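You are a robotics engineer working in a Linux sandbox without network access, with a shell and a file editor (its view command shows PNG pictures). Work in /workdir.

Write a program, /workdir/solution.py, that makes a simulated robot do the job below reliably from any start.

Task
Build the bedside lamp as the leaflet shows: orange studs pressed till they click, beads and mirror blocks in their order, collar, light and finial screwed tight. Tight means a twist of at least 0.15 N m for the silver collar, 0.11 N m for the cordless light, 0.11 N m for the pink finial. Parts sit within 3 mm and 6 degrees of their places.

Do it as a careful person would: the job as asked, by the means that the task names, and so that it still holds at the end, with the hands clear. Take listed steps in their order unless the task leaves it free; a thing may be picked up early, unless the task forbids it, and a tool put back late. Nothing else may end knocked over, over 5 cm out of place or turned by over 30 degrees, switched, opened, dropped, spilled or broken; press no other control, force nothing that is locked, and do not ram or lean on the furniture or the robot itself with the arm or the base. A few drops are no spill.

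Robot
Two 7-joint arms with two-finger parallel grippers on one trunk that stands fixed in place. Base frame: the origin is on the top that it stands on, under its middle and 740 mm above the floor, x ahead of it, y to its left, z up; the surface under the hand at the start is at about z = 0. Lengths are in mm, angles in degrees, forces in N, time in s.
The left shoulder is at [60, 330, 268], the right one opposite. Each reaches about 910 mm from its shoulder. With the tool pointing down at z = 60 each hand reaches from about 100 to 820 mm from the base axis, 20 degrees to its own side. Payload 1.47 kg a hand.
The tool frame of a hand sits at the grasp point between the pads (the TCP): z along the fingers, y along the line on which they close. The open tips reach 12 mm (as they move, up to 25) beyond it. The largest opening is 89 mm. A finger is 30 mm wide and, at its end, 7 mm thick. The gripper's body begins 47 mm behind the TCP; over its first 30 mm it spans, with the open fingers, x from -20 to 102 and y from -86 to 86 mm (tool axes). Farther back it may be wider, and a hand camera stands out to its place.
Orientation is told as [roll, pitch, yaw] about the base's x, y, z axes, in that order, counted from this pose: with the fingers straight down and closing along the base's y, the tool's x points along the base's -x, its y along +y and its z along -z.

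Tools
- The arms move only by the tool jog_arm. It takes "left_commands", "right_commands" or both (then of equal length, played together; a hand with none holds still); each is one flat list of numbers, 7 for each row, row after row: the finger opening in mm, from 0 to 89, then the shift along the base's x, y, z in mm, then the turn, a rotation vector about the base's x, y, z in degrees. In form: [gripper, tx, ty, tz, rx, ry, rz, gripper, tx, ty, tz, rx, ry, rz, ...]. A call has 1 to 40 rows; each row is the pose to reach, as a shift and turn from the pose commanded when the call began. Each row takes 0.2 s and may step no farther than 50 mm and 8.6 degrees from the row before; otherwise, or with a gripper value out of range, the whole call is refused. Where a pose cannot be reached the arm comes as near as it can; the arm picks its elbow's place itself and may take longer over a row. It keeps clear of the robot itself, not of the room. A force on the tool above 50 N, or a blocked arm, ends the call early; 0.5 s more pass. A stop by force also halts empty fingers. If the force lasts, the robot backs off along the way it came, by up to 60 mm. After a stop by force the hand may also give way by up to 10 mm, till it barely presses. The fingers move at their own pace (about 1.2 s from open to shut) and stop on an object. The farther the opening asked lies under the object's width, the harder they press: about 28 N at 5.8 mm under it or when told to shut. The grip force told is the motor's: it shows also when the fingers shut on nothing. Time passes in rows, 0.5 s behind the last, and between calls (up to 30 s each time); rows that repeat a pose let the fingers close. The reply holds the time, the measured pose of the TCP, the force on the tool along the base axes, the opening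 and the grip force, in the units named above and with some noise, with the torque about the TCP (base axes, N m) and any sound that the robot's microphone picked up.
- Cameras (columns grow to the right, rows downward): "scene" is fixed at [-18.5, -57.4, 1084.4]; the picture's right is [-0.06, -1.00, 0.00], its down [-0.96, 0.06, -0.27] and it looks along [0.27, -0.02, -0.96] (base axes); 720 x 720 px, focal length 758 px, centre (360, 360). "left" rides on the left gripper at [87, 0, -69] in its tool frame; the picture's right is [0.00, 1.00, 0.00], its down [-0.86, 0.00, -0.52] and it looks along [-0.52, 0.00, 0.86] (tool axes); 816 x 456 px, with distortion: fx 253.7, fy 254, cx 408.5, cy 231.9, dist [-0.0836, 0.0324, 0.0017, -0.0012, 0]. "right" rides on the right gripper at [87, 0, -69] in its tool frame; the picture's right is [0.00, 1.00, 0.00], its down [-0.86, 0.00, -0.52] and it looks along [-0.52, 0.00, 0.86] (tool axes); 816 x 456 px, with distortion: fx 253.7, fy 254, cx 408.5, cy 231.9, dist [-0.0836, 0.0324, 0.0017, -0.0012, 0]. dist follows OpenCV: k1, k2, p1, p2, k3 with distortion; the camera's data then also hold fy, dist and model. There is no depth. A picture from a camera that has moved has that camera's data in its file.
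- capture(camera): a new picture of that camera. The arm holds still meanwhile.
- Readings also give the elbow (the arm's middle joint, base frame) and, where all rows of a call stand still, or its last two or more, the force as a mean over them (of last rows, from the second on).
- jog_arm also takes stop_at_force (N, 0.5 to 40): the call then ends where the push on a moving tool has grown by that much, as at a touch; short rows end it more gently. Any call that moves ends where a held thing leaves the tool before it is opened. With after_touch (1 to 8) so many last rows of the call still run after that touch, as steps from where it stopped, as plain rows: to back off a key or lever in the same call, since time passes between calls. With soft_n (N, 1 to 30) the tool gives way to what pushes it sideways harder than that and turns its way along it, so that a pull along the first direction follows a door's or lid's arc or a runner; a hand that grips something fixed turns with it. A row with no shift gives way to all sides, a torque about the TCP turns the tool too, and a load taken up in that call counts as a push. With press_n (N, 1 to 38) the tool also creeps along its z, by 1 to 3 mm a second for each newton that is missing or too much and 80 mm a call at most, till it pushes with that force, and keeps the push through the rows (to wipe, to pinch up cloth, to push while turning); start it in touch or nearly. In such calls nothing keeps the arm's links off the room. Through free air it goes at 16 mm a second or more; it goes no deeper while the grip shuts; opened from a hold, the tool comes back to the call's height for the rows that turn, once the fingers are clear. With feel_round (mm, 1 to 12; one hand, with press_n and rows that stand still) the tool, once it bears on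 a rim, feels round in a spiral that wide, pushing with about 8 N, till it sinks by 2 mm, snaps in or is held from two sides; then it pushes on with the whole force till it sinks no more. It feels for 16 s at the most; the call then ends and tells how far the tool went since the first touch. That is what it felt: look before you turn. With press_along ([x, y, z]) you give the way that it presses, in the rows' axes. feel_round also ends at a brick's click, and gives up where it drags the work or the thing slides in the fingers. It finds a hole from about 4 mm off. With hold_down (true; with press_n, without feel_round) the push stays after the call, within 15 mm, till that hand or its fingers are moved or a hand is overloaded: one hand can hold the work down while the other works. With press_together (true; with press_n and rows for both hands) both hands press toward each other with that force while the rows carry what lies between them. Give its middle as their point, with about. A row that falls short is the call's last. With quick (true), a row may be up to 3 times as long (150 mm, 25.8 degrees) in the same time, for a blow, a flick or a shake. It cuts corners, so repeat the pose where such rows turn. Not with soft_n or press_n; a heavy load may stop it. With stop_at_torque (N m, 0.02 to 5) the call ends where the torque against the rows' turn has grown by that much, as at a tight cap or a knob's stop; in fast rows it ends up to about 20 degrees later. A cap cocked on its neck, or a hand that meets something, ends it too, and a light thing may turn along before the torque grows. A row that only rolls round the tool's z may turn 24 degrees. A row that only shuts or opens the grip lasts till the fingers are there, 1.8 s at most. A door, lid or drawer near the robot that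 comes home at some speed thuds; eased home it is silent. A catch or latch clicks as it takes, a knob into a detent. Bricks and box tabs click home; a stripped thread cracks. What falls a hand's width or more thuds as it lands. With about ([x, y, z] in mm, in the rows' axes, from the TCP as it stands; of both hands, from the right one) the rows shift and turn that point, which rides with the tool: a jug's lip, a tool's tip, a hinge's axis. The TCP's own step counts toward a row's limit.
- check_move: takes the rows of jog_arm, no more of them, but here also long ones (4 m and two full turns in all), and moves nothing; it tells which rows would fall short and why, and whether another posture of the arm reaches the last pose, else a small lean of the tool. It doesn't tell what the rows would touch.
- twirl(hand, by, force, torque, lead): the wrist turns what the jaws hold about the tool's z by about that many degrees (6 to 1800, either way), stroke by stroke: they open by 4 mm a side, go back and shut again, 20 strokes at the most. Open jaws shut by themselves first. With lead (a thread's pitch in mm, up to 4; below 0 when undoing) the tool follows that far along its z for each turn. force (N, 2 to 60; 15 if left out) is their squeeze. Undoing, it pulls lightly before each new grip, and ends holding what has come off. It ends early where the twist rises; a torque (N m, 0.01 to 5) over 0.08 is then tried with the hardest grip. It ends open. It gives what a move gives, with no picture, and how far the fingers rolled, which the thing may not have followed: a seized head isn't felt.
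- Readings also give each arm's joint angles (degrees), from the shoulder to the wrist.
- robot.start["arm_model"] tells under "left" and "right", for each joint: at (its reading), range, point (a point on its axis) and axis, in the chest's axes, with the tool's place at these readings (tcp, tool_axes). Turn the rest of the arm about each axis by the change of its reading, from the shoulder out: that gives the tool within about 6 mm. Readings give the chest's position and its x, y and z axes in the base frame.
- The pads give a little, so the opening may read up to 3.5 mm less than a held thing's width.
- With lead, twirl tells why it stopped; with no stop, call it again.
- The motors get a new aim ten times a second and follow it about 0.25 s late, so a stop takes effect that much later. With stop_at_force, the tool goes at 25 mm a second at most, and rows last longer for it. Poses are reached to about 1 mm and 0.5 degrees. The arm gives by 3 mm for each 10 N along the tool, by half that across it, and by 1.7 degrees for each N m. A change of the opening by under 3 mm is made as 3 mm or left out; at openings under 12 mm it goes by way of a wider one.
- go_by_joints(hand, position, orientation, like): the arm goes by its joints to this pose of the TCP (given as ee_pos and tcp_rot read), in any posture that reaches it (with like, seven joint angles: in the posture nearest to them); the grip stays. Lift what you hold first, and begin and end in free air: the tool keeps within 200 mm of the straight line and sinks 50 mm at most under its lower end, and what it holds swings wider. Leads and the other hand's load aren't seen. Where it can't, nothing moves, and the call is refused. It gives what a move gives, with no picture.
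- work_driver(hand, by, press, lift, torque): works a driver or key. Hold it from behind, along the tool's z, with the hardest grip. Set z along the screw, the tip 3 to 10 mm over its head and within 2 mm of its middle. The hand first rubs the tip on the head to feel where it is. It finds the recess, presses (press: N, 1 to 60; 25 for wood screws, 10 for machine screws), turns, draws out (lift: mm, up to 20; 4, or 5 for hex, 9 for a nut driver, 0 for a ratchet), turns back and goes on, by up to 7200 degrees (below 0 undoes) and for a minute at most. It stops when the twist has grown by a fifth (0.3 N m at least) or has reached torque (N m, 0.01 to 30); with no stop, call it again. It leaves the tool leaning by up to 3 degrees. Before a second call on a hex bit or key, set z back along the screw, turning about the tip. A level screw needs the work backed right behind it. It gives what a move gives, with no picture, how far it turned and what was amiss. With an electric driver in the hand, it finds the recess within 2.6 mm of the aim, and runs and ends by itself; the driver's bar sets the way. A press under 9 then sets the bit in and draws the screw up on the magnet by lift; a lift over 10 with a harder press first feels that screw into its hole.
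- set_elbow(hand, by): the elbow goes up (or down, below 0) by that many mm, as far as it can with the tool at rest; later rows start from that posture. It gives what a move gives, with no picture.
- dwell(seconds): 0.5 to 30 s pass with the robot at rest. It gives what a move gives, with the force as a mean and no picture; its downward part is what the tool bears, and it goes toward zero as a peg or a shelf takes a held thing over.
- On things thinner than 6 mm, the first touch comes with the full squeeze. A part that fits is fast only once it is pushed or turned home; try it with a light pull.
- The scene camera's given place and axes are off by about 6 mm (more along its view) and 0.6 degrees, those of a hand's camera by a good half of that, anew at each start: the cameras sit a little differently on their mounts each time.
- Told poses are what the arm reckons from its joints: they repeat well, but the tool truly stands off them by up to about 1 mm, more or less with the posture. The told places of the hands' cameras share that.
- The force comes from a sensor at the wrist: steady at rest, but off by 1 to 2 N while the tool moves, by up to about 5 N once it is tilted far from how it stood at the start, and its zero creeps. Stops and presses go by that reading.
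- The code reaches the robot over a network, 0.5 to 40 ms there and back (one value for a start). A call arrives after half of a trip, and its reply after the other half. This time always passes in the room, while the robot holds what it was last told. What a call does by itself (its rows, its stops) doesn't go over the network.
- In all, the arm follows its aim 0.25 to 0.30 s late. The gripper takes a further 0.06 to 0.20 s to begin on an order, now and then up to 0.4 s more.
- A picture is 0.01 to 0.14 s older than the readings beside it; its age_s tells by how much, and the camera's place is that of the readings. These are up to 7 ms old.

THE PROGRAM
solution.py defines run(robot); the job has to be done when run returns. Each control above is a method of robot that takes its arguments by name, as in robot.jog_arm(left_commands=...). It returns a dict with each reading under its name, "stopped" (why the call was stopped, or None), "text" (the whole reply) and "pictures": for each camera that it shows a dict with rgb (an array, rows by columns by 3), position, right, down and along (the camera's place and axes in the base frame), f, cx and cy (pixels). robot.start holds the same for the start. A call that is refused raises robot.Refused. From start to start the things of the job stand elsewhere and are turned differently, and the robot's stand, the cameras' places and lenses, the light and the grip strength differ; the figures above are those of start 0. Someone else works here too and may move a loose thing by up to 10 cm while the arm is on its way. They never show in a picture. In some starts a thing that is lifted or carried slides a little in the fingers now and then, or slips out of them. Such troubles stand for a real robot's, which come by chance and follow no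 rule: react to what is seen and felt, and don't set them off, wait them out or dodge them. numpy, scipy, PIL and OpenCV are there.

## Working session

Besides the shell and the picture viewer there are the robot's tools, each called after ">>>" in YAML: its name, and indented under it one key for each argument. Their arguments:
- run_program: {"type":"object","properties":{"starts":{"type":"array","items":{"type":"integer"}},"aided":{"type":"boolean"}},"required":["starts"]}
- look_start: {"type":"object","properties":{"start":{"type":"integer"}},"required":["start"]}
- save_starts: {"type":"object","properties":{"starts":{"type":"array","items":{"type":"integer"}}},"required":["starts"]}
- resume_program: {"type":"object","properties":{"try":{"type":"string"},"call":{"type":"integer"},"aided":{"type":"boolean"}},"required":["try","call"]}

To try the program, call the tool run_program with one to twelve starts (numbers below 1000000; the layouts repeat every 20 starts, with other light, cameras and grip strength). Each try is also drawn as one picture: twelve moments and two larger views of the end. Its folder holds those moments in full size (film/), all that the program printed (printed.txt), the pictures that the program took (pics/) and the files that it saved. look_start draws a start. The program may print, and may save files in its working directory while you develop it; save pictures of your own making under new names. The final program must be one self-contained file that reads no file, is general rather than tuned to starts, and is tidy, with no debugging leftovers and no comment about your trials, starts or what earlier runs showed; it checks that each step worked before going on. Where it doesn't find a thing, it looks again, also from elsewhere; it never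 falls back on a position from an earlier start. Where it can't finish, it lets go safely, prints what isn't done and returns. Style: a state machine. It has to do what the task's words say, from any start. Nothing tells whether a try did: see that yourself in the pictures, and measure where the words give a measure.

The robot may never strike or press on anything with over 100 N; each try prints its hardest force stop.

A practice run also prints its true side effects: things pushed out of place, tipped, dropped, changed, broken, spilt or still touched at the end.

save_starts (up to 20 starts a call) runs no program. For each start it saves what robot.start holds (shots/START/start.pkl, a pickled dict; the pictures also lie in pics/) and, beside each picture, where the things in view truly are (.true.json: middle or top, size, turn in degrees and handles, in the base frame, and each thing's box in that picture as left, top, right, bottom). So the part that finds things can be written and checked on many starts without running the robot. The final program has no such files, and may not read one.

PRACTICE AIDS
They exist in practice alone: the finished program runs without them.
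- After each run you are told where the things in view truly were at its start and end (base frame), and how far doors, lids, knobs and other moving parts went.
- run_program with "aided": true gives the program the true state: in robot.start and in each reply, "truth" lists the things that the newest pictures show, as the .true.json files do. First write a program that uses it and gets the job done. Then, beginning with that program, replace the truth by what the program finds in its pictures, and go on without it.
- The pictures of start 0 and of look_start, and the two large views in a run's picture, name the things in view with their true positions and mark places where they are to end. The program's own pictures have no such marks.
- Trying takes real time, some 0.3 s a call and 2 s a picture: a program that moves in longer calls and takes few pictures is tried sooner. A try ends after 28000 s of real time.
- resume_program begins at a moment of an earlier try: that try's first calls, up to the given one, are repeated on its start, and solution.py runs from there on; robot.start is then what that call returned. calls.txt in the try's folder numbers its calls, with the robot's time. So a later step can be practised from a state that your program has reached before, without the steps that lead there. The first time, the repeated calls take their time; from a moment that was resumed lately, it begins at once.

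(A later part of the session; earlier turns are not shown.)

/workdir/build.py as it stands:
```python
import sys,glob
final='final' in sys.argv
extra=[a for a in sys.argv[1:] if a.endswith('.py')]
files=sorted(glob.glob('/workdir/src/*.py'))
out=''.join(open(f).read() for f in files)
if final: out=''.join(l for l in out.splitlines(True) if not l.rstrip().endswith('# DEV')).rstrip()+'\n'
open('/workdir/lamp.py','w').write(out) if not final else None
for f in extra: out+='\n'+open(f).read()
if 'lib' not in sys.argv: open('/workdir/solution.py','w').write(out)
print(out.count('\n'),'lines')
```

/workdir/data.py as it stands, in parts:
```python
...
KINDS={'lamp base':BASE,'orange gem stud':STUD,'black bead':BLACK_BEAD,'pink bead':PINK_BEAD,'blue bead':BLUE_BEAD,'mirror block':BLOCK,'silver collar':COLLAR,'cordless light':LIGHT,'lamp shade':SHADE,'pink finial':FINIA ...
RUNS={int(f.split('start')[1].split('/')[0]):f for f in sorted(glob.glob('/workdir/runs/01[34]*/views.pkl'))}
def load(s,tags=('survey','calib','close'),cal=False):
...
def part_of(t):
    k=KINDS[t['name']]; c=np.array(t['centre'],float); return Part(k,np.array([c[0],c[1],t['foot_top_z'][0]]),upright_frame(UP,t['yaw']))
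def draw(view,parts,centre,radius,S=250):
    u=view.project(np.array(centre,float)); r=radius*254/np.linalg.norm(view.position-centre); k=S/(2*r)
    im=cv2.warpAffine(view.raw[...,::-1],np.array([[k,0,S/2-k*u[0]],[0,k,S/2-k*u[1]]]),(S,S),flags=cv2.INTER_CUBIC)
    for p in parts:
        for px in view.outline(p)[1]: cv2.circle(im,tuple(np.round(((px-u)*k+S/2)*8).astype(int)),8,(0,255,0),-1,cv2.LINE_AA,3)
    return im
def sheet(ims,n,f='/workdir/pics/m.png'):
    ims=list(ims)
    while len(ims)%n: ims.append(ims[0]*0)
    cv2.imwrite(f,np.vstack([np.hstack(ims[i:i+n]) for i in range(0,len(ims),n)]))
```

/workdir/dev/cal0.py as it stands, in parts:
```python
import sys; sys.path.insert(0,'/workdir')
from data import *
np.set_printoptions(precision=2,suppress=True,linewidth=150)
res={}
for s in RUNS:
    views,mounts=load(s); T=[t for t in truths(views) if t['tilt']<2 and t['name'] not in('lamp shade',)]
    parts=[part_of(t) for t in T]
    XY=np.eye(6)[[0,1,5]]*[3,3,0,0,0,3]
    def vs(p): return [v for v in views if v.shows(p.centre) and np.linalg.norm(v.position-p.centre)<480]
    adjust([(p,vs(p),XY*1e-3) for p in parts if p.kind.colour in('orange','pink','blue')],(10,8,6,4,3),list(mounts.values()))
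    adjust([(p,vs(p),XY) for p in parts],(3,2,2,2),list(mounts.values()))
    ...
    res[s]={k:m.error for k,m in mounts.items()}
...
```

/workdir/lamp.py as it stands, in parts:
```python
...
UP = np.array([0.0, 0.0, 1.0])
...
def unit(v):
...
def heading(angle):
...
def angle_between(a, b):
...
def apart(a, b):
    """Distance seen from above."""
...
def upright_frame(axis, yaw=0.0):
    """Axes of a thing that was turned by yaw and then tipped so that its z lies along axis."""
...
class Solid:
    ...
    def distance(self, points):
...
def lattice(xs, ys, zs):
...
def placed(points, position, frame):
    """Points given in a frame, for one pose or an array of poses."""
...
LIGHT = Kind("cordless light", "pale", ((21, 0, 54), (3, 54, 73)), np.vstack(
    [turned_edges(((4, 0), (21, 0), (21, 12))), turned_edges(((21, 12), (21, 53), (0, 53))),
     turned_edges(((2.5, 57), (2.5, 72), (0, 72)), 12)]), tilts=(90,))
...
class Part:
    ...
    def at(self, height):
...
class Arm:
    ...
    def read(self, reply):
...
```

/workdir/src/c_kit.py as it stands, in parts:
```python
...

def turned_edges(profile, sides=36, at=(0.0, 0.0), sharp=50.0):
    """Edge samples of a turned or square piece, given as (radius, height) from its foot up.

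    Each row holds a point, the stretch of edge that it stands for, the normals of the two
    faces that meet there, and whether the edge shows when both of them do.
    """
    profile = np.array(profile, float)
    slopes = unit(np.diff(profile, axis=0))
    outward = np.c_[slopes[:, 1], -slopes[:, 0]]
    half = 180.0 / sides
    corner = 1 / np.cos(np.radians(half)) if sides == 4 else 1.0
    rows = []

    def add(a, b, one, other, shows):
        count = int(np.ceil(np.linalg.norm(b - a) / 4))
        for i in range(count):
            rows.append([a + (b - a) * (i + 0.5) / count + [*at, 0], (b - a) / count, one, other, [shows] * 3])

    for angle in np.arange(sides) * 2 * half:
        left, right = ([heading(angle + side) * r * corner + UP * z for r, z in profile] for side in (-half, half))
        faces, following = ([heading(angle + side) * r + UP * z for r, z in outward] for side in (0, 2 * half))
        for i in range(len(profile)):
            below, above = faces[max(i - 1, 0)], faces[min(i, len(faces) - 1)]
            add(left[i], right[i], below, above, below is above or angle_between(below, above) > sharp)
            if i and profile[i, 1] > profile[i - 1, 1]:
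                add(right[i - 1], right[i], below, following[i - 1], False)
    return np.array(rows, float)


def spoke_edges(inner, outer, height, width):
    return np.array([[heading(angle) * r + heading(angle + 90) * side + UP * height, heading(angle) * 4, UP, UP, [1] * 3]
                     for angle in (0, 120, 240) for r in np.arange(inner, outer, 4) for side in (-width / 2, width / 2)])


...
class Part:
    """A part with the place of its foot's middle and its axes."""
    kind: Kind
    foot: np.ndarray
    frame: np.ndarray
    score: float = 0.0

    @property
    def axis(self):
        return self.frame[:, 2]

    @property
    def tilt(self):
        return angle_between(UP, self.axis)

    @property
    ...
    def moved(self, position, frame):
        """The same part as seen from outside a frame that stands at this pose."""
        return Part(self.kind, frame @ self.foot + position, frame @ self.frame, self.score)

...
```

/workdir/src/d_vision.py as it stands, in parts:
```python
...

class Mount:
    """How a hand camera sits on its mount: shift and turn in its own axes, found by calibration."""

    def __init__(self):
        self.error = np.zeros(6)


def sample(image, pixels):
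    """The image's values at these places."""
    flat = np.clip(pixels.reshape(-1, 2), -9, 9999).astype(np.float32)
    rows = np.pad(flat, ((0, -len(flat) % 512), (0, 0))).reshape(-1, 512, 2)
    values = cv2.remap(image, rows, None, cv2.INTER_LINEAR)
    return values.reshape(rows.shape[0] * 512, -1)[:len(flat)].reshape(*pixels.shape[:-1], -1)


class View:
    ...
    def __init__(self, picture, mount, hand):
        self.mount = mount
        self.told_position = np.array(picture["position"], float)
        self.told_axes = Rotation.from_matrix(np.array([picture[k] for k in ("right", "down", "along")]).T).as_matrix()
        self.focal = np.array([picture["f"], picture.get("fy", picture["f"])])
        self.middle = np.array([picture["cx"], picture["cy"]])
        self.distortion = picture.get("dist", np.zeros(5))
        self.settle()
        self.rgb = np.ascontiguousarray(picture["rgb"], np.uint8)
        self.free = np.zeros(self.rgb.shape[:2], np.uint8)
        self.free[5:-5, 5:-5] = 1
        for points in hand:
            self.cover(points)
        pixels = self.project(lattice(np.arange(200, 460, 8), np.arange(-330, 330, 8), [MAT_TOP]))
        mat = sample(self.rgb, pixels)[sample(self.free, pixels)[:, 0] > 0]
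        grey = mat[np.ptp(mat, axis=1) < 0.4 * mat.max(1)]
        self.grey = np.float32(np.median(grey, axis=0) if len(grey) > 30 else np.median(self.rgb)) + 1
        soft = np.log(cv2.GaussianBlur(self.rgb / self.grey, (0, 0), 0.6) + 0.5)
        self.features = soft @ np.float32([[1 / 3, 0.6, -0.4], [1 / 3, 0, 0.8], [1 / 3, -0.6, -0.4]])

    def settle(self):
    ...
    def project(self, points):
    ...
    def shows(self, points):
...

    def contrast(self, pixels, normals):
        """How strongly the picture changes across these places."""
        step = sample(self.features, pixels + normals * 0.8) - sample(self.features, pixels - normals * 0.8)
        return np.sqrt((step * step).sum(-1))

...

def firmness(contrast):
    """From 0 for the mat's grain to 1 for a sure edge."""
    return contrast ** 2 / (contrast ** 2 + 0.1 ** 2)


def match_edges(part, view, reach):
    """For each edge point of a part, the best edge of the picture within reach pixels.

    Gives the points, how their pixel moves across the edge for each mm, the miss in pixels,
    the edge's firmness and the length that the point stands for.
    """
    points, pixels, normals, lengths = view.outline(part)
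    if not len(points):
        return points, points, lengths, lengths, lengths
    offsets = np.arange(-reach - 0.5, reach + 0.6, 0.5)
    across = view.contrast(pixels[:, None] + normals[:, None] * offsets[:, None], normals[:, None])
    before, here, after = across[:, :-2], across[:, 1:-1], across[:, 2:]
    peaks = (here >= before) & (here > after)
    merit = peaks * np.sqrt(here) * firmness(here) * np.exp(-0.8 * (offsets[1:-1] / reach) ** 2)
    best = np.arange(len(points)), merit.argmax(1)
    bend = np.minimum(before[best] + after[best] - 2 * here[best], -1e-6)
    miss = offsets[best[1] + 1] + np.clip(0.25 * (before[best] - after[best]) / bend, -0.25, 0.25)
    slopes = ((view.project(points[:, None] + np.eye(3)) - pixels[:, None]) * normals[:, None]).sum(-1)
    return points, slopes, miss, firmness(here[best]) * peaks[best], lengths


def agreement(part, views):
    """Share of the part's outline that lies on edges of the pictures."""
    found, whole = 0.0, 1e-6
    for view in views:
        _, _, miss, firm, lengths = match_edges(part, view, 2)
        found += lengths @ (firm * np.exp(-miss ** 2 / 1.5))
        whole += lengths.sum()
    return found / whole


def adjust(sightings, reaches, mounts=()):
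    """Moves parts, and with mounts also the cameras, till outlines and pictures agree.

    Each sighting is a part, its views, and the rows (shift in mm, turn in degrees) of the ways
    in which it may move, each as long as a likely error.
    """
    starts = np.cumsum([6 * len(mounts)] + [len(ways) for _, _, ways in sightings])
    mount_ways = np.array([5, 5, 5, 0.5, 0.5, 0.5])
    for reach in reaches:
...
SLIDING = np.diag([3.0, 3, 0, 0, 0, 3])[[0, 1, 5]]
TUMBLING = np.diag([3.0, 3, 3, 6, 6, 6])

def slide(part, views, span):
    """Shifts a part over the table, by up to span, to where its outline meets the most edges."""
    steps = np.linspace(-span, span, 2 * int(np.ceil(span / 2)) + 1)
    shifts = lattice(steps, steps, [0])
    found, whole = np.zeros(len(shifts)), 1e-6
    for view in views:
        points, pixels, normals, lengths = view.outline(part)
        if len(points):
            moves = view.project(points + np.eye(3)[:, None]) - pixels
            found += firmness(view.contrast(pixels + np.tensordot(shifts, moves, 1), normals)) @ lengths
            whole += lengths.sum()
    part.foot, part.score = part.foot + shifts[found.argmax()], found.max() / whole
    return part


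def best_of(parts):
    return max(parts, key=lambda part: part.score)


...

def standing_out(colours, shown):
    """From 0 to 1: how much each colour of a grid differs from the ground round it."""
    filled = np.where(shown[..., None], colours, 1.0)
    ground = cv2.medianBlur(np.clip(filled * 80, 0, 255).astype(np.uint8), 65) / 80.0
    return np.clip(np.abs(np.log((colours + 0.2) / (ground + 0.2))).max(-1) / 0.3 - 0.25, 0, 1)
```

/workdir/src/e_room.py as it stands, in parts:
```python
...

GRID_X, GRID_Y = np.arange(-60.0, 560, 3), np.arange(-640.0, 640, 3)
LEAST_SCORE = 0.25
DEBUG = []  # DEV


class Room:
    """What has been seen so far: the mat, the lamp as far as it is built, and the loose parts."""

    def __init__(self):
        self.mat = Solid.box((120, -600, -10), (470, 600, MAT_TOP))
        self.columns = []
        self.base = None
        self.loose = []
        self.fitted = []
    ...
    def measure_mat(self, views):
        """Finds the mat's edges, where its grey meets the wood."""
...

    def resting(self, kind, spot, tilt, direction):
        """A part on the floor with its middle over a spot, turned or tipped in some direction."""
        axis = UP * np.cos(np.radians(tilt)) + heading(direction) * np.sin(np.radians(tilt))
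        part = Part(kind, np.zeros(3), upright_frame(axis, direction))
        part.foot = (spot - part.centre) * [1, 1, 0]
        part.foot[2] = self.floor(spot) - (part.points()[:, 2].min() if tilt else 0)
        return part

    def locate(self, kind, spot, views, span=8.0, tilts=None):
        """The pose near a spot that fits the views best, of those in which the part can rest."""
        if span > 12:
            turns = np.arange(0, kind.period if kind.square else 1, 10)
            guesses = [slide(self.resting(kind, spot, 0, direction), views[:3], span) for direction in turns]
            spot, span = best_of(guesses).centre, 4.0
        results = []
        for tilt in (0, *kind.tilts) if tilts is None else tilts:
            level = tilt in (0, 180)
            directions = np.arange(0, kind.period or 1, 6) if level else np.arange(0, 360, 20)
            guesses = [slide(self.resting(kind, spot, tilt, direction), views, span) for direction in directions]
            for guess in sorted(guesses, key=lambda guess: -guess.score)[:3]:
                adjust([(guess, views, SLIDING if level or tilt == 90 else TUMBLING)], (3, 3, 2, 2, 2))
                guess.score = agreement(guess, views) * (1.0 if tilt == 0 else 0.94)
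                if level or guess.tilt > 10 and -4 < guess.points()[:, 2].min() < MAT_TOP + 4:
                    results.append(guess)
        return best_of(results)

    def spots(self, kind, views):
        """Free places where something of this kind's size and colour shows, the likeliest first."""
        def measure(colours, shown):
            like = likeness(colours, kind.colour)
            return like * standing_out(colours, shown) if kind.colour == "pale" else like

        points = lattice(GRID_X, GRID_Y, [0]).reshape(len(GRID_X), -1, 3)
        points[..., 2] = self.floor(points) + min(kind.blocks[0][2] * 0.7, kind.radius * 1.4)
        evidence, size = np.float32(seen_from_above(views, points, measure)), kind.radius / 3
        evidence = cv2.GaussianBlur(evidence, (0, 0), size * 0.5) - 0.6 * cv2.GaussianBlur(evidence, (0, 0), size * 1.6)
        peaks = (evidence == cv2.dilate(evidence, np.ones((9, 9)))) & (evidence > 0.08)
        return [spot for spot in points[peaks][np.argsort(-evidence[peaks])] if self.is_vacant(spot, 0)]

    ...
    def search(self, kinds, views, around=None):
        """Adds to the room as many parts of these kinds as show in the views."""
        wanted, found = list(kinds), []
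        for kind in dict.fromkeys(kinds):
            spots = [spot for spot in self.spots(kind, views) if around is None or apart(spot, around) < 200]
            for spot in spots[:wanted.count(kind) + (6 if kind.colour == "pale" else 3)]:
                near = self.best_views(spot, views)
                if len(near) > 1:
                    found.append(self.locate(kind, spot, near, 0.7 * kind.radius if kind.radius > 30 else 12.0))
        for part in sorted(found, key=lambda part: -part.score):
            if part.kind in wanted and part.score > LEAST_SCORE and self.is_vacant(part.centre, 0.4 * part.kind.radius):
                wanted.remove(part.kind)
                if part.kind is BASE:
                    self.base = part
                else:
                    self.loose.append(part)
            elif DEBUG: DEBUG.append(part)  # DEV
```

View /workdir/pics/m.png

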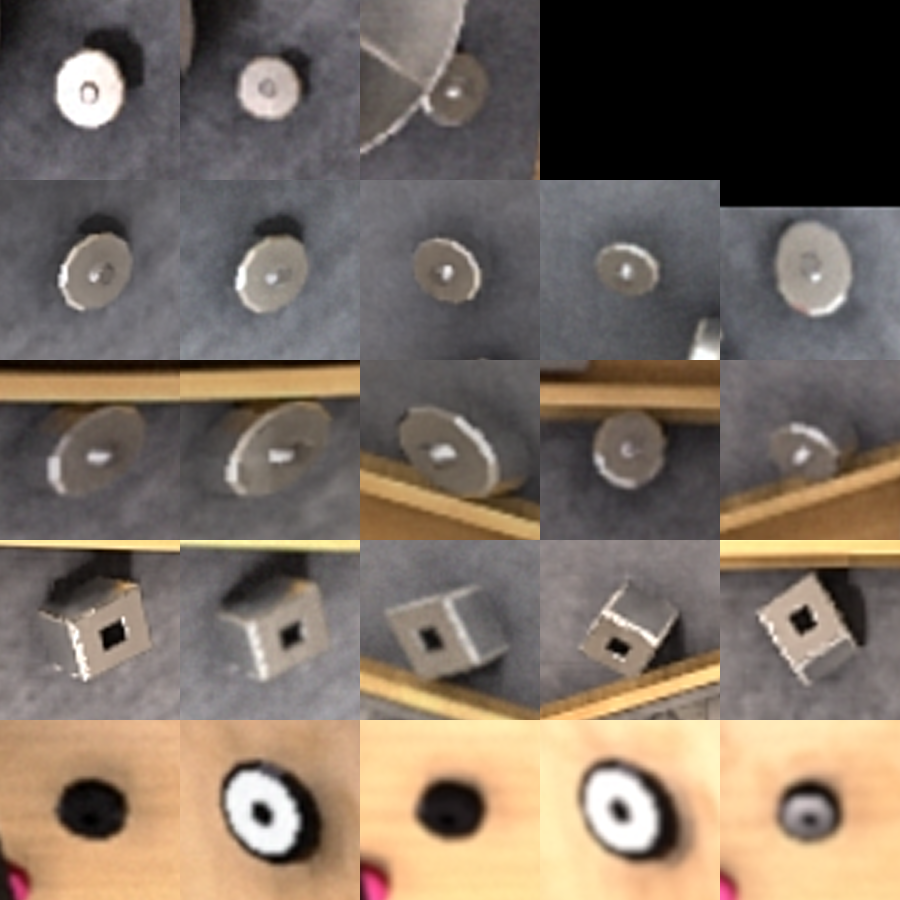

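```bash
cd /workdir; python - <<'E'
s=open('src/d_vision.py').read()
a=s.index('def standing_out')
s=s[:a]+'''def standing_out(colours, shown, on_mat):
    """From 0 to 1: how much each colour of a grid differs from the ground round it."""
    shades = np.log(colours + 0.2)
    for ground in (on_mat, ~on_mat):
        shades[ground] -= np.median(shades[ground & shown], axis=0) if (ground & shown).any() else 0
    shades[~shown] = 0
    shades -= (cv2.medianBlur(np.clip(shades * 100 + 128, 0, 255).astype(np.uint8), 41) - 128.0) / 100
    return np.clip((np.abs(shades).max(-1) + np.abs(shades[..., 0] - shades[..., 2])) / 0.3 - 0.25, 0, 1)
'''
open('src/d_vision.py','w').write(s)
s=open('src/e_room.py').read()
s=s.replace('''            return like * standing_out(colours, shown) if kind.colour == "pale" else like
''','''            return like * standing_out(colours, shown, floor > 0) if kind.colour == "pale" else like
''').replace('''        points = lattice(GRID_X, GRID_Y, [0]).reshape(len(GRID_X), -1, 3)
        points[..., 2] = self.floor(points) + min''','''        low, high = self.mat.centre - self.mat.half, self.mat.centre + self.mat.half
        xs = np.arange(low[0] - 230, high[0] + 15, 3)
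        points = lattice(xs, np.arange(low[1] - 110, high[1] + 110, 3), [0]).reshape(len(xs), -1, 3)
        floor = self.floor(points)
        points[..., 2] = floor + min''').replace('''& (evidence > 0.08)
''','''& (evidence > 0.06)
        peaks[:2] = peaks[:, :2] = peaks[:, -2:] = False
''').replace("GRID_X, GRID_Y = np.arange(-60.0, 560, 3), np.arange(-640.0, 640, 3)\n","")
s=s.replace('''wanted.count(kind) + (6 if kind.colour == "pale" else 3)]''','''wanted.count(kind) + (3 if kind.radius > 30 else 12)]''')
s=s.replace('''        for tilt in (0, *kind.tilts) if tilts is None else tilts:
            level = tilt in (0, 180)
''','''        on_edge = abs(self.mat.distance(spot * [1, 1, 0] + UP * 200) - 190) < 0 
        for tilt in (0, *kind.tilts) if tilts is None else tilts:
            level = tilt in (0, 180)
''')
s=s.replace("        on_edge = abs(self.mat.distance(spot * [1, 1, 0] + UP * 200) - 190) < 0 \n","        on_edge = np.ptp(self.floor(spot + lattice([-1, 1], [-1, 1], [0]) * (kind.radius + 2))) > 0\n")
s=s.replace("(1.0 if tilt == 0 else 0.94)","(1.0 if tilt == 0 else 0.94 if on_edge or tilt > 45 else 0.8)")
s=s.replace("        return best_of(results)\n","        RESULTS[:] = results  # DEV\n        return best_of(results)\n").replace("DEBUG = []  # DEV","DEBUG, RESULTS = [], []  # DEV")
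open('src/e_room.py','w').write(s)
E
python build.py lib; cat > dev/close0.py <<'E'
import sys; sys.path.insert(0,'/workdir')
from data import *
np.set_printoptions(precision=1,suppress=True,linewidth=150)
ims=[]; stat={}
kinds=sys.argv[1].split(',')
for s in RUNS:
    views,_=load(s,('survey','close'),True); room=Room(); room.measure_mat([v for v in views if v.tag=='survey'])
    tags=dict.fromkeys(v.tag for v in views if v.tag!='survey'); E=[]
    for tag in tags:
        name=tag.split(' ',2)[2]
        if not any(k in name for k in kinds): continue
        vs=[v for v in views if v.tag==tag]; aim=vs[-1].hand[0]+vs[-1].hand[1][:,2]*100
        ts=[[t for t in v.truth if t['name']==name] for v in vs]
        if not all(ts): continue
        ts=[min(x,key=lambda t:np.linalg.norm(t['centre']-aim)) for x in ts]; t=ts[-1]
        if apart(ts[0]['centre'],t['centre'])>1: continue
        k=KINDS[name]; p=room.locate(k,np.array(t['centre'])+[1,-1,0],vs,8 if k is not LIGHT else 12)
        other=max([q.score for q in RESULTS if angle_between(q.axis,p.axis)>40]+[0])
        d=apart(p.at(k.height/2),t['centre']); bad=abs(p.tilt-t['tilt'])>8
        stat.setdefault(name,[]).append((d,p.score,p.score-other))
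        if bad or p.score-other<0.06 or t['tilt']>2 and k is not LIGHT or d>3:
            print(s,name,t['centre'],'true',t['tilt'],'got',round(p.tilt),'d %.1f score %.2f other %.2f'%(d,p.score,other),'BAD'*int(bad))
            if bad or p.score-other<0.06: ims+=[draw(v,[p],p.centre,k.radius*1.5+3,180) for v in vs]
for n,a in stat.items(): a=np.array(a); print(n,len(a),'d max %.1f score min %.2f med %.2f margin min %.2f med %.2f'%(a[:,0].max(),a[:,1].min(),np.median(a[:,1]),a[:,2].min(),np.median(a[:,2])))
if ims: sheet(ims[:32],8,'/workdir/pics/m%s.png'%(sys.argv[2] if len(sys.argv)>2 else ''))
E
export OMP_NUM_THREADS=1 OPENBLAS_NUM_THREADS=1; (python dev/close0.py bead,block,collar,light,shade 2 > /tmp/a.txt 2>&1 &); python dev/close0.py stud,finial; sleep 15; cat /tmp/a.txt
```

```text
898 lines
10 orange gem stud [115.0, -129.0, 9.0] true 180 got 180 d 0.4 score 0.64 other 0.55 
12 orange gem stud [146.0, 59.0, 8.0] true 90 got 90 d 1.7 score 0.49 other 0.39 
16 orange gem stud [191.0, -1.0, 19.0] true 0 got 0 d 5.3 score 0.43 other 0.39 
18 orange gem stud [255.0, -429.0, 19.0] true 0 got 0 d 0.4 score 0.52 other 0.47 
3 orange gem stud [168.0, -116.0, 8.0] true 90 got 90 d 0.9 score 0.56 other 0.37 
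orange gem stud 36 d max 5.3 score min 0.43 med 0.69 margin min 0.04 med 0.22
pink finial 9 d max 2.1 score min 0.57 med 0.66 margin min 0.19 med 0.24
0 blue bead [183.0, -154.0, 13.0] true 28 got 31 d 0.6 score 0.67 other 0.32 
0 silver collar [217.0, -451.0, 22.0] true 0 got 0 d 0.1 score 0.55 other 0.50 
16 mirror block [478.0, 279.0, 24.0] true 0 got 0 d 1.3 score 0.70 other 0.65 
16 blue bead [179.0, 268.0, 12.0] true 25 got 24 d 0.9 score 0.71 other 0.37 
17 blue bead [178.0, 212.0, 14.0] true 31 got 33 d 1.9 score 0.77 other 0.41 
18 silver collar [138.0, -445.0, 12.0] true 146 got 152 d 1.2 score 0.43 other 0.36 
2 pink bead [184.0, 260.0, 14.0] true 34 got 33 d 1.7 score 0.67 other 0.29 
9 cordless light [448.0, -190.0, 31.0] true 90 got 90 d 0.5 score 0.38 other 0.34 
black bead 18 d max 2.2 score min 0.33 med 0.65 margin min 0.12 med 0.37
mirror block 27 d max 2.4 score min 0.45 med 0.59 margin min 0.06 med 0.10
pink bead 9 d max 2.7 score min 0.62 med 0.67 margin min 0.32 med 0.41
blue bead 9 d max 2.3 score min 0.51 med 0.67 margin min 0.23 med 0.35
lamp shade 9 d max 1.6 score min 0.63 med 0.74 margin min 0.63 med 0.74
silver collar 9 d max 1.2 score min 0.43 med 0.53 margin min 0.05 med 0.16
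cordless light 7 d max 1.4 score min 0.38 med 0.46 margin min 0.04 med 0.07
```

View /workdir/pics/m.png

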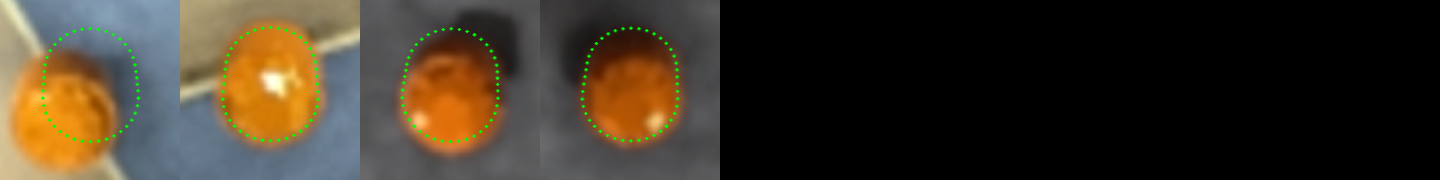

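```bash
cd /workdir; python - <<'E'
s=open('src/d_vision.py').read()
a=s.index('def agreement'); b=s.index('def adjust')
s=s[:a]+'''def rate(part, views):
    """Scores a pose by the share of its outline that lies on edges, and by how much edge it explains."""
    found, whole = 0.0, 1e-6
    for view in views:
        _, _, miss, firm, lengths = match_edges(part, view, 2)
        found += lengths @ (firm * np.exp(-miss ** 2 / 1.5))
        whole += lengths.sum()
    part.score, part.evidence = found / whole, found - 0.25 * whole
    return part


'''+s[b:]
s=s.replace("TUMBLING = ","SETTLING = np.diag([3.0, 3, 1, 0, 0, 3])[[0, 1, 2, 5]]\nTUMBLING = ")
s=s.replace('''    part.foot, part.score = part.foot + shifts[found.argmax()], found.max() / whole
    return part


def best_of(parts):
    return max(parts, key=lambda part: part.score)
''','''    part.foot, part.evidence = part.foot + shifts[found.argmax()], found.max() - 0.25 * whole
    return part


def ranked(parts):
    return sorted(parts, key=lambda part: -part.evidence)
''')
open('src/d_vision.py','w').write(s)
s=open('src/c_kit.py').read()
s=s.replace("    score: float = 0.0\n","    score: float = 0.0\n    evidence: float = 0.0\n").replace(", frame @ self.frame, self.score)",", frame @ self.frame)")
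open('src/c_kit.py','w').write(s)
s=open('src/e_room.py').read()
a=s.index('    def resting('); b=s.index('    def spots(')
s=s[:a]+'''    def locate(self, kind, spot, views, span=8.0):
        """The poses near a spot in which the part can rest, the one that fits the views best first."""
        if span > 12:
            turns = np.arange(0, kind.period if kind.square else 1, 10)
            guesses = [slide(resting(kind, spot, self.floor(spot), 0, angle), views[:3], span) for angle in turns]
            spot, span = ranked(guesses)[0].centre, 4.0
        floors = set(self.floor(spot + lattice([-1, 1], [-1, 1], [0]) * (kind.radius + 2)))
        poses = []
        for tilt in (0, *kind.tilts):
            angles = np.arange(0, kind.period or 1, 6) if tilt % 180 == 0 else np.arange(0, 360, 20)
            guesses = [slide(resting(kind, spot, floor, tilt, angle), views, span) for floor in floors for angle in angles]
            for guess in ranked(guesses)[:3]:
                adjust([(guess, views, TUMBLING if tilt % 90 else SETTLING)], (3, 3, 2, 2, 2))
                lowest = guess.points()[:, 2].min()
                rate(guess, views)
                guess.evidence *= 1.0 if tilt == 0 else 0.9 if len(floors) > 1 or tilt > 45 else 0.65
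                guess.evidence *= np.exp(-(min(abs(lowest - floor) for floor in floors) / 7) ** 2)
                if tilt % 90 == 0 or guess.tilt > 12:
                    poses.append(guess)
        return ranked(poses)

'''+s[b:]
s=s.replace("else 12.0))\n","else 12.0)[0])\n")
s=s.replace('''class Room:''','''def resting(kind, spot, floor, tilt=0.0, angle=0.0):
    """A part on a floor with its middle over a spot, turned or tipped towards some angle."""
    axis = UP * np.cos(np.radians(tilt)) + heading(angle) * np.sin(np.radians(tilt))
    part = Part(kind, np.zeros(3), upright_frame(axis, angle))
    part.foot = (spot - part.centre) * [1, 1, 0] + UP * (floor - (part.points()[:, 2].min() if tilt else 0))
    return part


class Room:''')
open('src/e_room.py','w').write(s)
s=open('dev/close0.py').read()
s=s.replace("p=room.locate(k,np.array(t['centre'])+[1,-1,0],vs,8 if k is not LIGHT else 12)","RESULTS=room.locate(k,np.array(t['centre'])+[1,-1,0],vs,8 if k is not LIGHT else 12); p=RESULTS[0]")
s=s.replace("other=max([q.score for q in RESULTS if angle_between(q.axis,p.axis)>40]+[0])","other=max([q.evidence for q in RESULTS if angle_between(q.axis,p.axis)>40]+[0])/p.evidence")
s=s.replace("p.score-other<0.06","other>0.75").replace("p.score-other)","1-other,p.points()[:,2].min()-t['foot_top_z'][0])").replace("med %.2f'%(a","med %.2f dz %.1f..%.1f'%(a").replace("np.median(a[:,2])))","np.median(a[:,2]),a[:,3].min(),a[:,3].max()))")
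open('dev/close0.py','w').write(s)
E
python build.py lib; export OMP_NUM_THREADS=1 OPENBLAS_NUM_THREADS=1; (python dev/close0.py bead,block,collar,light,shade 2 > /tmp/a.txt 2>&1 &); python dev/close0.py stud,finial; sleep 15; cat /tmp/a.txt
```

```text
902 lines
0 orange gem stud [173.0, 20.0, 9.0] true 0 got 0 d 1.6 score 0.67 other 0.82 
0 pink finial [369.0, 185.0, 21.0] true 0 got 0 d 1.8 score 0.66 other 0.76 
10 orange gem stud [115.0, -129.0, 9.0] true 180 got 180 d 0.2 score 0.73 other 0.55 
10 orange gem stud [271.0, -446.0, 19.0] true 0 got 0 d 0.7 score 0.70 other 0.79 
12 orange gem stud [146.0, 59.0, 8.0] true 90 got 90 d 1.3 score 0.53 other 0.87 
12 orange gem stud [319.0, -344.0, 19.0] true 0 got 0 d 1.0 score 0.75 other 0.77 
16 orange gem stud [214.0, -143.0, 19.0] true 0 got 0 d 1.3 score 0.66 other 0.92 
16 orange gem stud [250.0, -320.0, 19.0] true 0 got 0 d 0.3 score 0.73 other 0.83 
17 orange gem stud [195.0, -224.0, 19.0] true 0 got 0 d 0.3 score 0.79 other 0.82 
17 orange gem stud [175.0, -154.0, 9.0] true 0 got 0 d 1.0 score 0.77 other 0.90 
17 orange gem stud [350.0, -101.0, 19.0] true 0 got 0 d 0.9 score 0.68 other 0.90 
18 orange gem stud [206.0, 35.0, 19.0] true 0 got 0 d 1.8 score 0.76 other 0.78 
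18 orange gem stud [271.0, -199.0, 19.0] true 0 got 180 d 0.7 score 0.51 other 0.98 BAD
18 orange gem stud [267.0, -146.0, 19.0] true 0 got 180 d 1.1 score 0.52 other 0.93 BAD
18 orange gem stud [255.0, -429.0, 19.0] true 0 got 180 d 0.6 score 0.55 other 0.97 BAD
2 orange gem stud [497.0, -280.0, 19.0] true 0 got 0 d 1.0 score 0.68 other 0.88 
3 orange gem stud [241.0, -71.0, 19.0] true 0 got 180 d 1.2 score 0.52 other 0.88 BAD
3 orange gem stud [168.0, -116.0, 8.0] true 90 got 90 d 1.0 score 0.59 other 0.37 
9 orange gem stud [298.0, -156.0, 19.0] true 0 got 0 d 1.2 score 0.63 other 0.92 
9 orange gem stud [171.0, -297.0, 9.0] true 0 got 0 d 0.9 score 0.64 other 0.84 
orange gem stud 36 d max 1.8 score min 0.51 med 0.71 margin min 0.02 med 0.28 dz -2.7..3.3
pink finial 9 d max 2.2 score min 0.59 med 0.66 margin min 0.24 med 0.38 dz -0.4..1.0
0 blue bead [183.0, -154.0, 13.0] true 28 got 31 d 0.6 score 0.71 other 0.17 
16 blue bead [179.0, 268.0, 12.0] true 25 got 24 d 0.9 score 0.75 other 0.27 
17 blue bead [178.0, 212.0, 14.0] true 31 got 33 d 1.9 score 0.82 other 0.34 
17 cordless light [338.0, -172.0, 31.0] true 90 got 90 d 0.6 score 0.54 other 0.75 
18 silver collar [138.0, -445.0, 12.0] true 146 got 152 d 1.2 score 0.45 other 0.59 
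2 pink bead [184.0, 260.0, 14.0] true 34 got 33 d 1.7 score 0.71 other 0.12 
9 cordless light [448.0, -190.0, 31.0] true 90 got 90 d 0.5 score 0.37 other 0.88 
black bead 18 d max 2.3 score min 0.34 med 0.66 margin min 0.74 med 0.88 dz -2.3..0.9
mirror block 27 d max 2.9 score min 0.48 med 0.60 margin min 0.27 med 0.42 dz -1.5..1.2
pink bead 9 d max 2.8 score min 0.64 med 0.71 margin min 0.82 med 0.87 dz -0.9..5.3
blue bead 9 d max 2.3 score min 0.55 med 0.68 margin min 0.66 med 0.85 dz -1.0..5.2
lamp shade 9 d max 1.5 score min 0.68 med 0.75 margin min 1.00 med 1.00 dz 0.2..1.7
silver collar 9 d max 1.3 score min 0.45 med 0.53 margin min 0.41 med 0.68 dz -0.7..10.3
cordless light 7 d max 1.3 score min 0.37 med 0.49 margin min 0.12 med 0.36 dz -0.4..1.5
```

```bash
cd /workdir; python - <<'E'
s=open('src/c_kit.py').read()
s=s.replace('''def turned_edges(profile, sides=36, at=(0.0, 0.0), sharp=50.0):
    """Edge samples of a turned or square piece, given as (radius, height) from its foot up.

    Each row holds a point, the stretch of edge that it stands for, the normals of the two
    faces that meet there, and whether the edge shows when both of them do.
    """''','''SMOOTH, CREASE, HOLE = 0, 1, 2


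def turned_edges(profile, sides=36, at=(0.0, 0.0), sharp=50.0):
    """Edge samples of a turned or square piece, given as (radius, height) from its foot up.

    Each row holds a point, the stretch of edge that it stands for, the normals of the two
    faces that meet there, and its sort: a smooth edge shows only as part of the outline.
    """''')
s=s.replace("def add(a, b, one, other, shows):","def add(a, b, one, other, sort):").replace("[shows] * 3]","[sort] * 3]")
s=s.replace('''            add(left[i], right[i], below, above, below is above or angle_between(below, above) > sharp)
''','''            if below is above and abs(below[2]) == 1 and profile[i, 0] < 5:
                add(*(left[i], right[i])[::int(below[2])], below, above, HOLE)
            else:
                add(left[i], right[i], below, above, CREASE * (below is above or angle_between(below, above) > sharp))
''').replace("following[i - 1], False)","following[i - 1], SMOOTH)").replace("UP, UP, [1] * 3]","UP, UP, [CREASE] * 3]")
open('src/c_kit.py','w').write(s)
s=open('src/d_vision.py').read()
s=s.replace('''        soft = np.log(cv2.GaussianBlur(self.rgb / self.grey, (0, 0), 0.6) + 0.5)
        self.features = soft @ np.float32([[1 / 3, 0.6, -0.4], [1 / 3, 0, 0.8], [1 / 3, -0.6, -0.4]])
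''','''        red, green, blue = cv2.split(cv2.GaussianBlur(self.rgb / self.grey, (0, 0), 0.6))
        light = red + green + blue + 0.4
        self.features = cv2.merge([np.log(light + 1.1), 1.3 * (red - blue) / light, (red + blue - 2 * green) / light])
''')
a=s.index('    def contrast'); b=s.index('def firmness')
s=s[:a]+'''    def contrast(self, pixels, normals, signs):
        """How strongly the picture changes across these places; with signs, in that way only."""
        step = sample(self.features, pixels - normals * 0.8) - sample(self.features, pixels + normals * 0.8)
        return np.where(signs.any(-1), np.maximum((step * signs).sum(-1), 0), np.sqrt((step * step).sum(-1)))

    def outline(self, part):
        """The part's edges that show: points, pixels, outward normals, signs and weights in pixels."""
        edges = part.kind.edges
        sight = (self.position - part.foot) @ part.frame - edges[:, 0]
        one, other = (sight * edges[:, 2]).sum(1) > 0, (sight * edges[:, 3]).sum(1) > 0
        shown = (one != other) | (one & (edges[:, 4, 0] != SMOOTH))
        shown[shown] = self.shows(placed(edges[shown, 0], part.foot, part.frame))
        edges, rim = edges[shown], (one != other)[shown]
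        hole = edges[:, 4, 0] == HOLE
        points, along, outward = np.moveaxis(edges[:, :3] + edges[:, 3:4] * [[0], [0], [1]], 1, 0) @ part.frame.T
        points = points + part.foot
        pixels, ahead, beside = self.project(np.stack([points, points + along, points + outward]))
        normals = unit((ahead - pixels)[:, ::-1] * [1, -1])
        normals[rim & (((beside - pixels) * normals).sum(1) < 0)] *= -1
        signs = np.outer(rim, TINTS.get(part.kind.colour, [0, 0, 0])) + np.outer(hole, [1, 0, 0])
        return points, pixels, normals, signs, np.linalg.norm(ahead - pixels, axis=1) * (1 + hole)


'''+s[b:]
s=s.replace("points, pixels, normals, lengths = view.outline(part)","points, pixels, normals, signs, lengths = view.outline(part)")
s=s.replace("offsets[:, None], normals[:, None])","offsets[:, None], normals[:, None], signs[:, None])").replace("np.tensordot(shifts, moves, 1), normals))","np.tensordot(shifts, moves, 1), normals, signs))")
s=s.replace('''class Mount:''','''TINTS = {"orange": [0, 1, 0], "blue": [0, -1, 0], "pink": [0, 0, 1]}


class Mount:''')
s=s.replace('''    """The image's values at these places."""
''','''    """The image's values at these places."""
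    if not pixels.size:
        return np.zeros((*pixels.shape[:-1], 3))
''')
open('src/d_vision.py','w').write(s)
E
python build.py lib; export OMP_NUM_THREADS=1 OPENBLAS_NUM_THREADS=1; python - <<'E'
from data import *
views,_=load(10,('close',),True); v=[v for v in views if 'block' in v.tag][0]
t=min([t for t in v.truth if 'block' in t['name']],key=lambda t:apart(t['centre'],v.hand[0])); p=part_of(t)
P,px,n,sg,l=v.outline(p); h=sg[:,0]>0; c=px[h].mean(0); print('hole normals point inward:',(((c-px[h])*n[h]).sum(1)>0).mean())
E
(python dev/close0.py bead,block,collar,light,shade 2 > /tmp/a.txt 2>&1 &); python dev/close0.py stud,finial; sleep 15; cat /tmp/a.txt
```

```text
919 lines
hole normals point inward: 1.0
10 orange gem stud [115.0, -129.0, 9.0] true 180 got 180 d 0.5 score 0.61 other 0.31 
12 orange gem stud [146.0, 59.0, 8.0] true 90 got 90 d 1.6 score 0.47 other 0.75 
16 orange gem stud [250.0, -320.0, 19.0] true 0 got 0 d 0.5 score 0.67 other 0.78 
17 orange gem stud [195.0, -224.0, 19.0] true 0 got 0 d 0.6 score 0.68 other 0.78 
17 orange gem stud [175.0, -154.0, 9.0] true 0 got 0 d 0.9 score 0.64 other 0.80 
18 orange gem stud [267.0, -146.0, 19.0] true 0 got 0 d 1.4 score 0.49 other 0.78 
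18 orange gem stud [255.0, -429.0, 19.0] true 0 got 0 d 0.7 score 0.68 other 0.92 
2 orange gem stud [497.0, -280.0, 19.0] true 0 got 0 d 0.6 score 0.60 other 0.78 
3 orange gem stud [168.0, -116.0, 8.0] true 90 got 90 d 1.1 score 0.52 other 0.21 
9 orange gem stud [171.0, -297.0, 9.0] true 0 got 0 d 0.9 score 0.46 other 0.77 
orange gem stud 36 d max 1.9 score min 0.46 med 0.66 margin min 0.08 med 0.38 dz -0.8..4.5
pink finial 9 d max 2.2 score min 0.50 med 0.62 margin min 0.27 med 0.52 dz -0.4..1.0
0 blue bead [183.0, -154.0, 13.0] true 28 got 31 d 0.7 score 0.69 other 0.04 
16 blue bead [179.0, 268.0, 12.0] true 25 got 24 d 1.1 score 0.67 other 0.00 
17 blue bead [178.0, 212.0, 14.0] true 31 got 33 d 1.9 score 0.80 other 0.07 
18 silver collar [138.0, -445.0, 12.0] true 146 got 152 d 1.1 score 0.46 other 0.55 
2 pink bead [184.0, 260.0, 14.0] true 34 got 31 d 1.6 score 0.66 other 0.00 
3 mirror block [310.0, 156.0, 24.0] true 0 got 0 d 3.0 score 0.59 other 0.33 
black bead 18 d max 2.4 score min 0.36 med 0.65 margin min 0.83 med 0.97 dz -2.3..0.9
mirror block 27 d max 3.0 score min 0.51 med 0.63 margin min 0.45 med 0.58 dz -1.4..1.5
pink bead 9 d max 2.4 score min 0.57 med 0.70 margin min 0.86 med 1.00 dz -1.2..5.2
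blue bead 9 d max 2.3 score min 0.56 med 0.68 margin min 0.93 med 1.00 dz -0.6..5.1
lamp shade 9 d max 1.5 score min 0.67 med 0.75 margin min 1.00 med 1.00 dz 0.2..1.7
silver collar 9 d max 1.4 score min 0.46 med 0.53 margin min 0.45 med 0.65 dz -0.8..10.3
cordless light 7 d max 1.3 score min 0.36 med 0.48 margin min 0.28 med 0.43 dz -0.4..1.5
```

```bash
cd /workdir; cat >> data.py <<'E'
def agreement(p,vs): return rate(p,vs).score
E
export OMP_NUM_THREADS=1 OPENBLAS_NUM_THREADS=1; python dev/cal0.py | cut -c1-130; timeout 400 python dev/shape.py stud finial bead
```

```text
0 [ 0.77 -0.17  6.5  -0.53  0.14  0.09] [ 0.97  4.84 -1.41 -0.24  0.09  0.32] bias [-1.27 -0.19] sd [0.73 0.15]
10 [ 1.1   3.36 -2.   -0.02  0.18  0.21] [-4.05 -2.47  4.91 -0.15  0.23 -0.16] bias [-0.63 -0.16] sd [0.27 0.29]
12 [-1.73  0.92 -1.36 -0.17  0.04  0.16] [-1.31  0.07  1.24  0.05  0.22  0.09] bias [ 0.46 -0.91] sd [0.32 0.26]
16 [ 1.15  2.03 -0.23 -0.21 -0.14 -0.12] [ 2.66  0.13  2.56 -0.17  0.1   0.2 ] bias [0.79 0.21] sd [0.57 0.24]
17 [ 1.63  3.74 -2.05  0.08 -0.06  0.42] [ 2.51 -1.83 -4.91 -0.15  0.1  -0.28] bias [0.12 1.38] sd [0.38 0.43]
18 [-0.51 -4.43  0.66 -0.15  0.06 -0.08] [ 5.97  4.6   3.82  0.25  0.06 -0.4 ] bias [-1.92 -0.18] sd [0.38 0.26]
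2 [ 2.23  2.53  0.93 -0.07  0.09 -0.18] [ 0.32 -2.29  0.16  0.    0.01 -0.02] bias [0.5  0.71] sd [0.25 0.35]
3 [-0.64 -0.53 -3.13  0.03  0.29 -0.34] [ 1.07  1.24  2.34  0.05  0.44 -0.26] bias [-1.49  1.03] sd [0.45 0.62]
9 [-1.67 -0.82  3.82 -0.23  0.1   0.08] [-1.67 -0.67  3.42 -0.45  0.22  0.08] bias [-1.12 -0.16] sd [0.27 0.19]
stud 22 {'r': 8.5, 'z1': 13.0, 'r2': 8, 'z2': 12, 'r3': 7, 'z3': 14.5, 'r4': 3.75, 'z4': 18} 0.607
finial 6 {'r': 12, 'z1': 15.5, 'r3': 11, 'z3': 17, 'r4': 3, 'z4': 22} 0.602
bead 21 {'h': 3.95, 'r0': 12.0, 'r': 16.5, 'b': 2.75, 'z': 13} 0.635
```

```bash
cd /workdir
python - <<'E'
import pickle
for v in pickle.load(open('/workdir/runs/014_start12/views.pkl','rb')):
    b=[t for t in v['truth'] if 'board' in t['name'] or 'leaf' in t['name']]
    if len(b)>1: print(b); break
E
grep -h "went\|sank\|sunk\|felt\|snap" runs/00[789]*/printed.txt runs/011*/printed.txt | cut -c1-260 | sort | uniq | head -12; grep -h -i "twist\|strokes" runs/009*/printed.txt | cut -c1-420 | head -3
```

```text
   | left joints allow a turn about the tool's z of: [0.0, -350.0] | the left tool went since the first touch: [-0.3, -0.1, -11.3] | stopped in row 5 (left hand): it sank and bears again, or is held from two sides; the commanded pose is now the measured one
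   | left joints allow a turn about the tool's z of: [0.0, -350.0] | the left tool went since the first touch: [-2.5, 1.5, -12.1] | stopped in row 5 (left hand): it sank and bears again, or is held from two sides; the commanded pose is now the measured one
   | left joints allow a turn about the tool's z of: [0.0, -360.0] | the left tool went since the first touch: [-1.1, 0.4, -64.9] | stopped in row 5 (left hand): it sank and bears again, or is held from two sides; the commanded pose is now the measured one
   | right joints allow a turn about the tool's z of: [250.0, -90.0] | heard: snap
   | right joints allow a turn about the tool's z of: [270.0, -80.0] | the right tool went since the first touch: [-2.2, 0.1, -5.2] | stopped in row 5 (right hand): it sank and bears again, or is held from two sides; the commanded pose is now the measured one
feel t 153.7 left [391.9, -53.1, 129.3] [0.4, -0.7, -44.9] F [0.2, -0.3, 0.3] M [0.03, 0.03, 0.0] g 27.9 26.8 stop stopped in row 5 (left hand): it sank and bears again, or is held from two sides; the commanded pose is now the measured one
feel t 175.2 left [393.9, -53.9, 191.2] [-0.1, 0.1, -45.3] F [-0.7, -0.9, 0.8] M [0.0, 0.0, 0.0] g 30.9 23.3 stop stopped in row 5 (left hand): it sank and bears again, or is held from two sides; the commanded pose is now the measured one
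feel t 198.8 left [393.0, -52.6, 191.4] [-0.5, -0.6, -44.9] F [-0.7, -0.5, 0.7] M [0.05, 0.01, 0.0] g 27.9 26.8 stop stopped in row 5 (left hand): it sank and bears again, or is held from two sides; the commanded pose is now the measured one
feel t 239.7 right [392.9, -53.0, 189.0] [0.1, 0.1, -45.3] F [0.0, -0.2, 0.2] M [-0.02, -0.01, 0.0] g 32.8 27.9 stop stopped in row 5 (right hand): it sank and bears again, or is held from two sides; the commanded pose is now the measured one
feel t 265.2 left [391.5, -53.3, 153.2] [0.4, 0.4, -44.7] F [0.1, -0.1, 0.5] M [0.01, -0.02, 0.01] g 27.9 28.1 stop stopped in row 5 (left hand): it sank and bears again, or is held from two sides; the commanded pose is now the measured one
feel t 288.2 left [392.1, -54.0, 181.7] [0.5, 0.3, -45.0] F [0.2, 0.4, 0.8] M [-0.02, 0.02, 0.0] g 30.4 28.0 stop stopped in row 5 (left hand): it sank and bears again, or is held from two sides; the commanded pose is now the measured one
feel t 314.6 right [391.3, -51.4, 197.7] [0.2, -0.6, -45.0] F [0.2, -0.6, 0.9] M [0.11, 0.03, 0.0] g 26.9 28.3 stop stopped in row 5 (right hand): it sank and bears again, or is held from two sides; the commanded pose is now the measured one
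   | fingers rolled: 720.0 | strokes: 5
twirl t 396.5 right [393.0, -52.4, 193.4] [1.5, 0.4, 152.9] F [-0.2, -0.2, -0.5] M [0.01, -0.04, 0.0] g 41.2 0.1 stop the twist at the wrist rose to the torque asked for
   | fingers rolled: 391.0 | strokes: 4 | stopped: the twist at the wrist rose to the torque asked for
```

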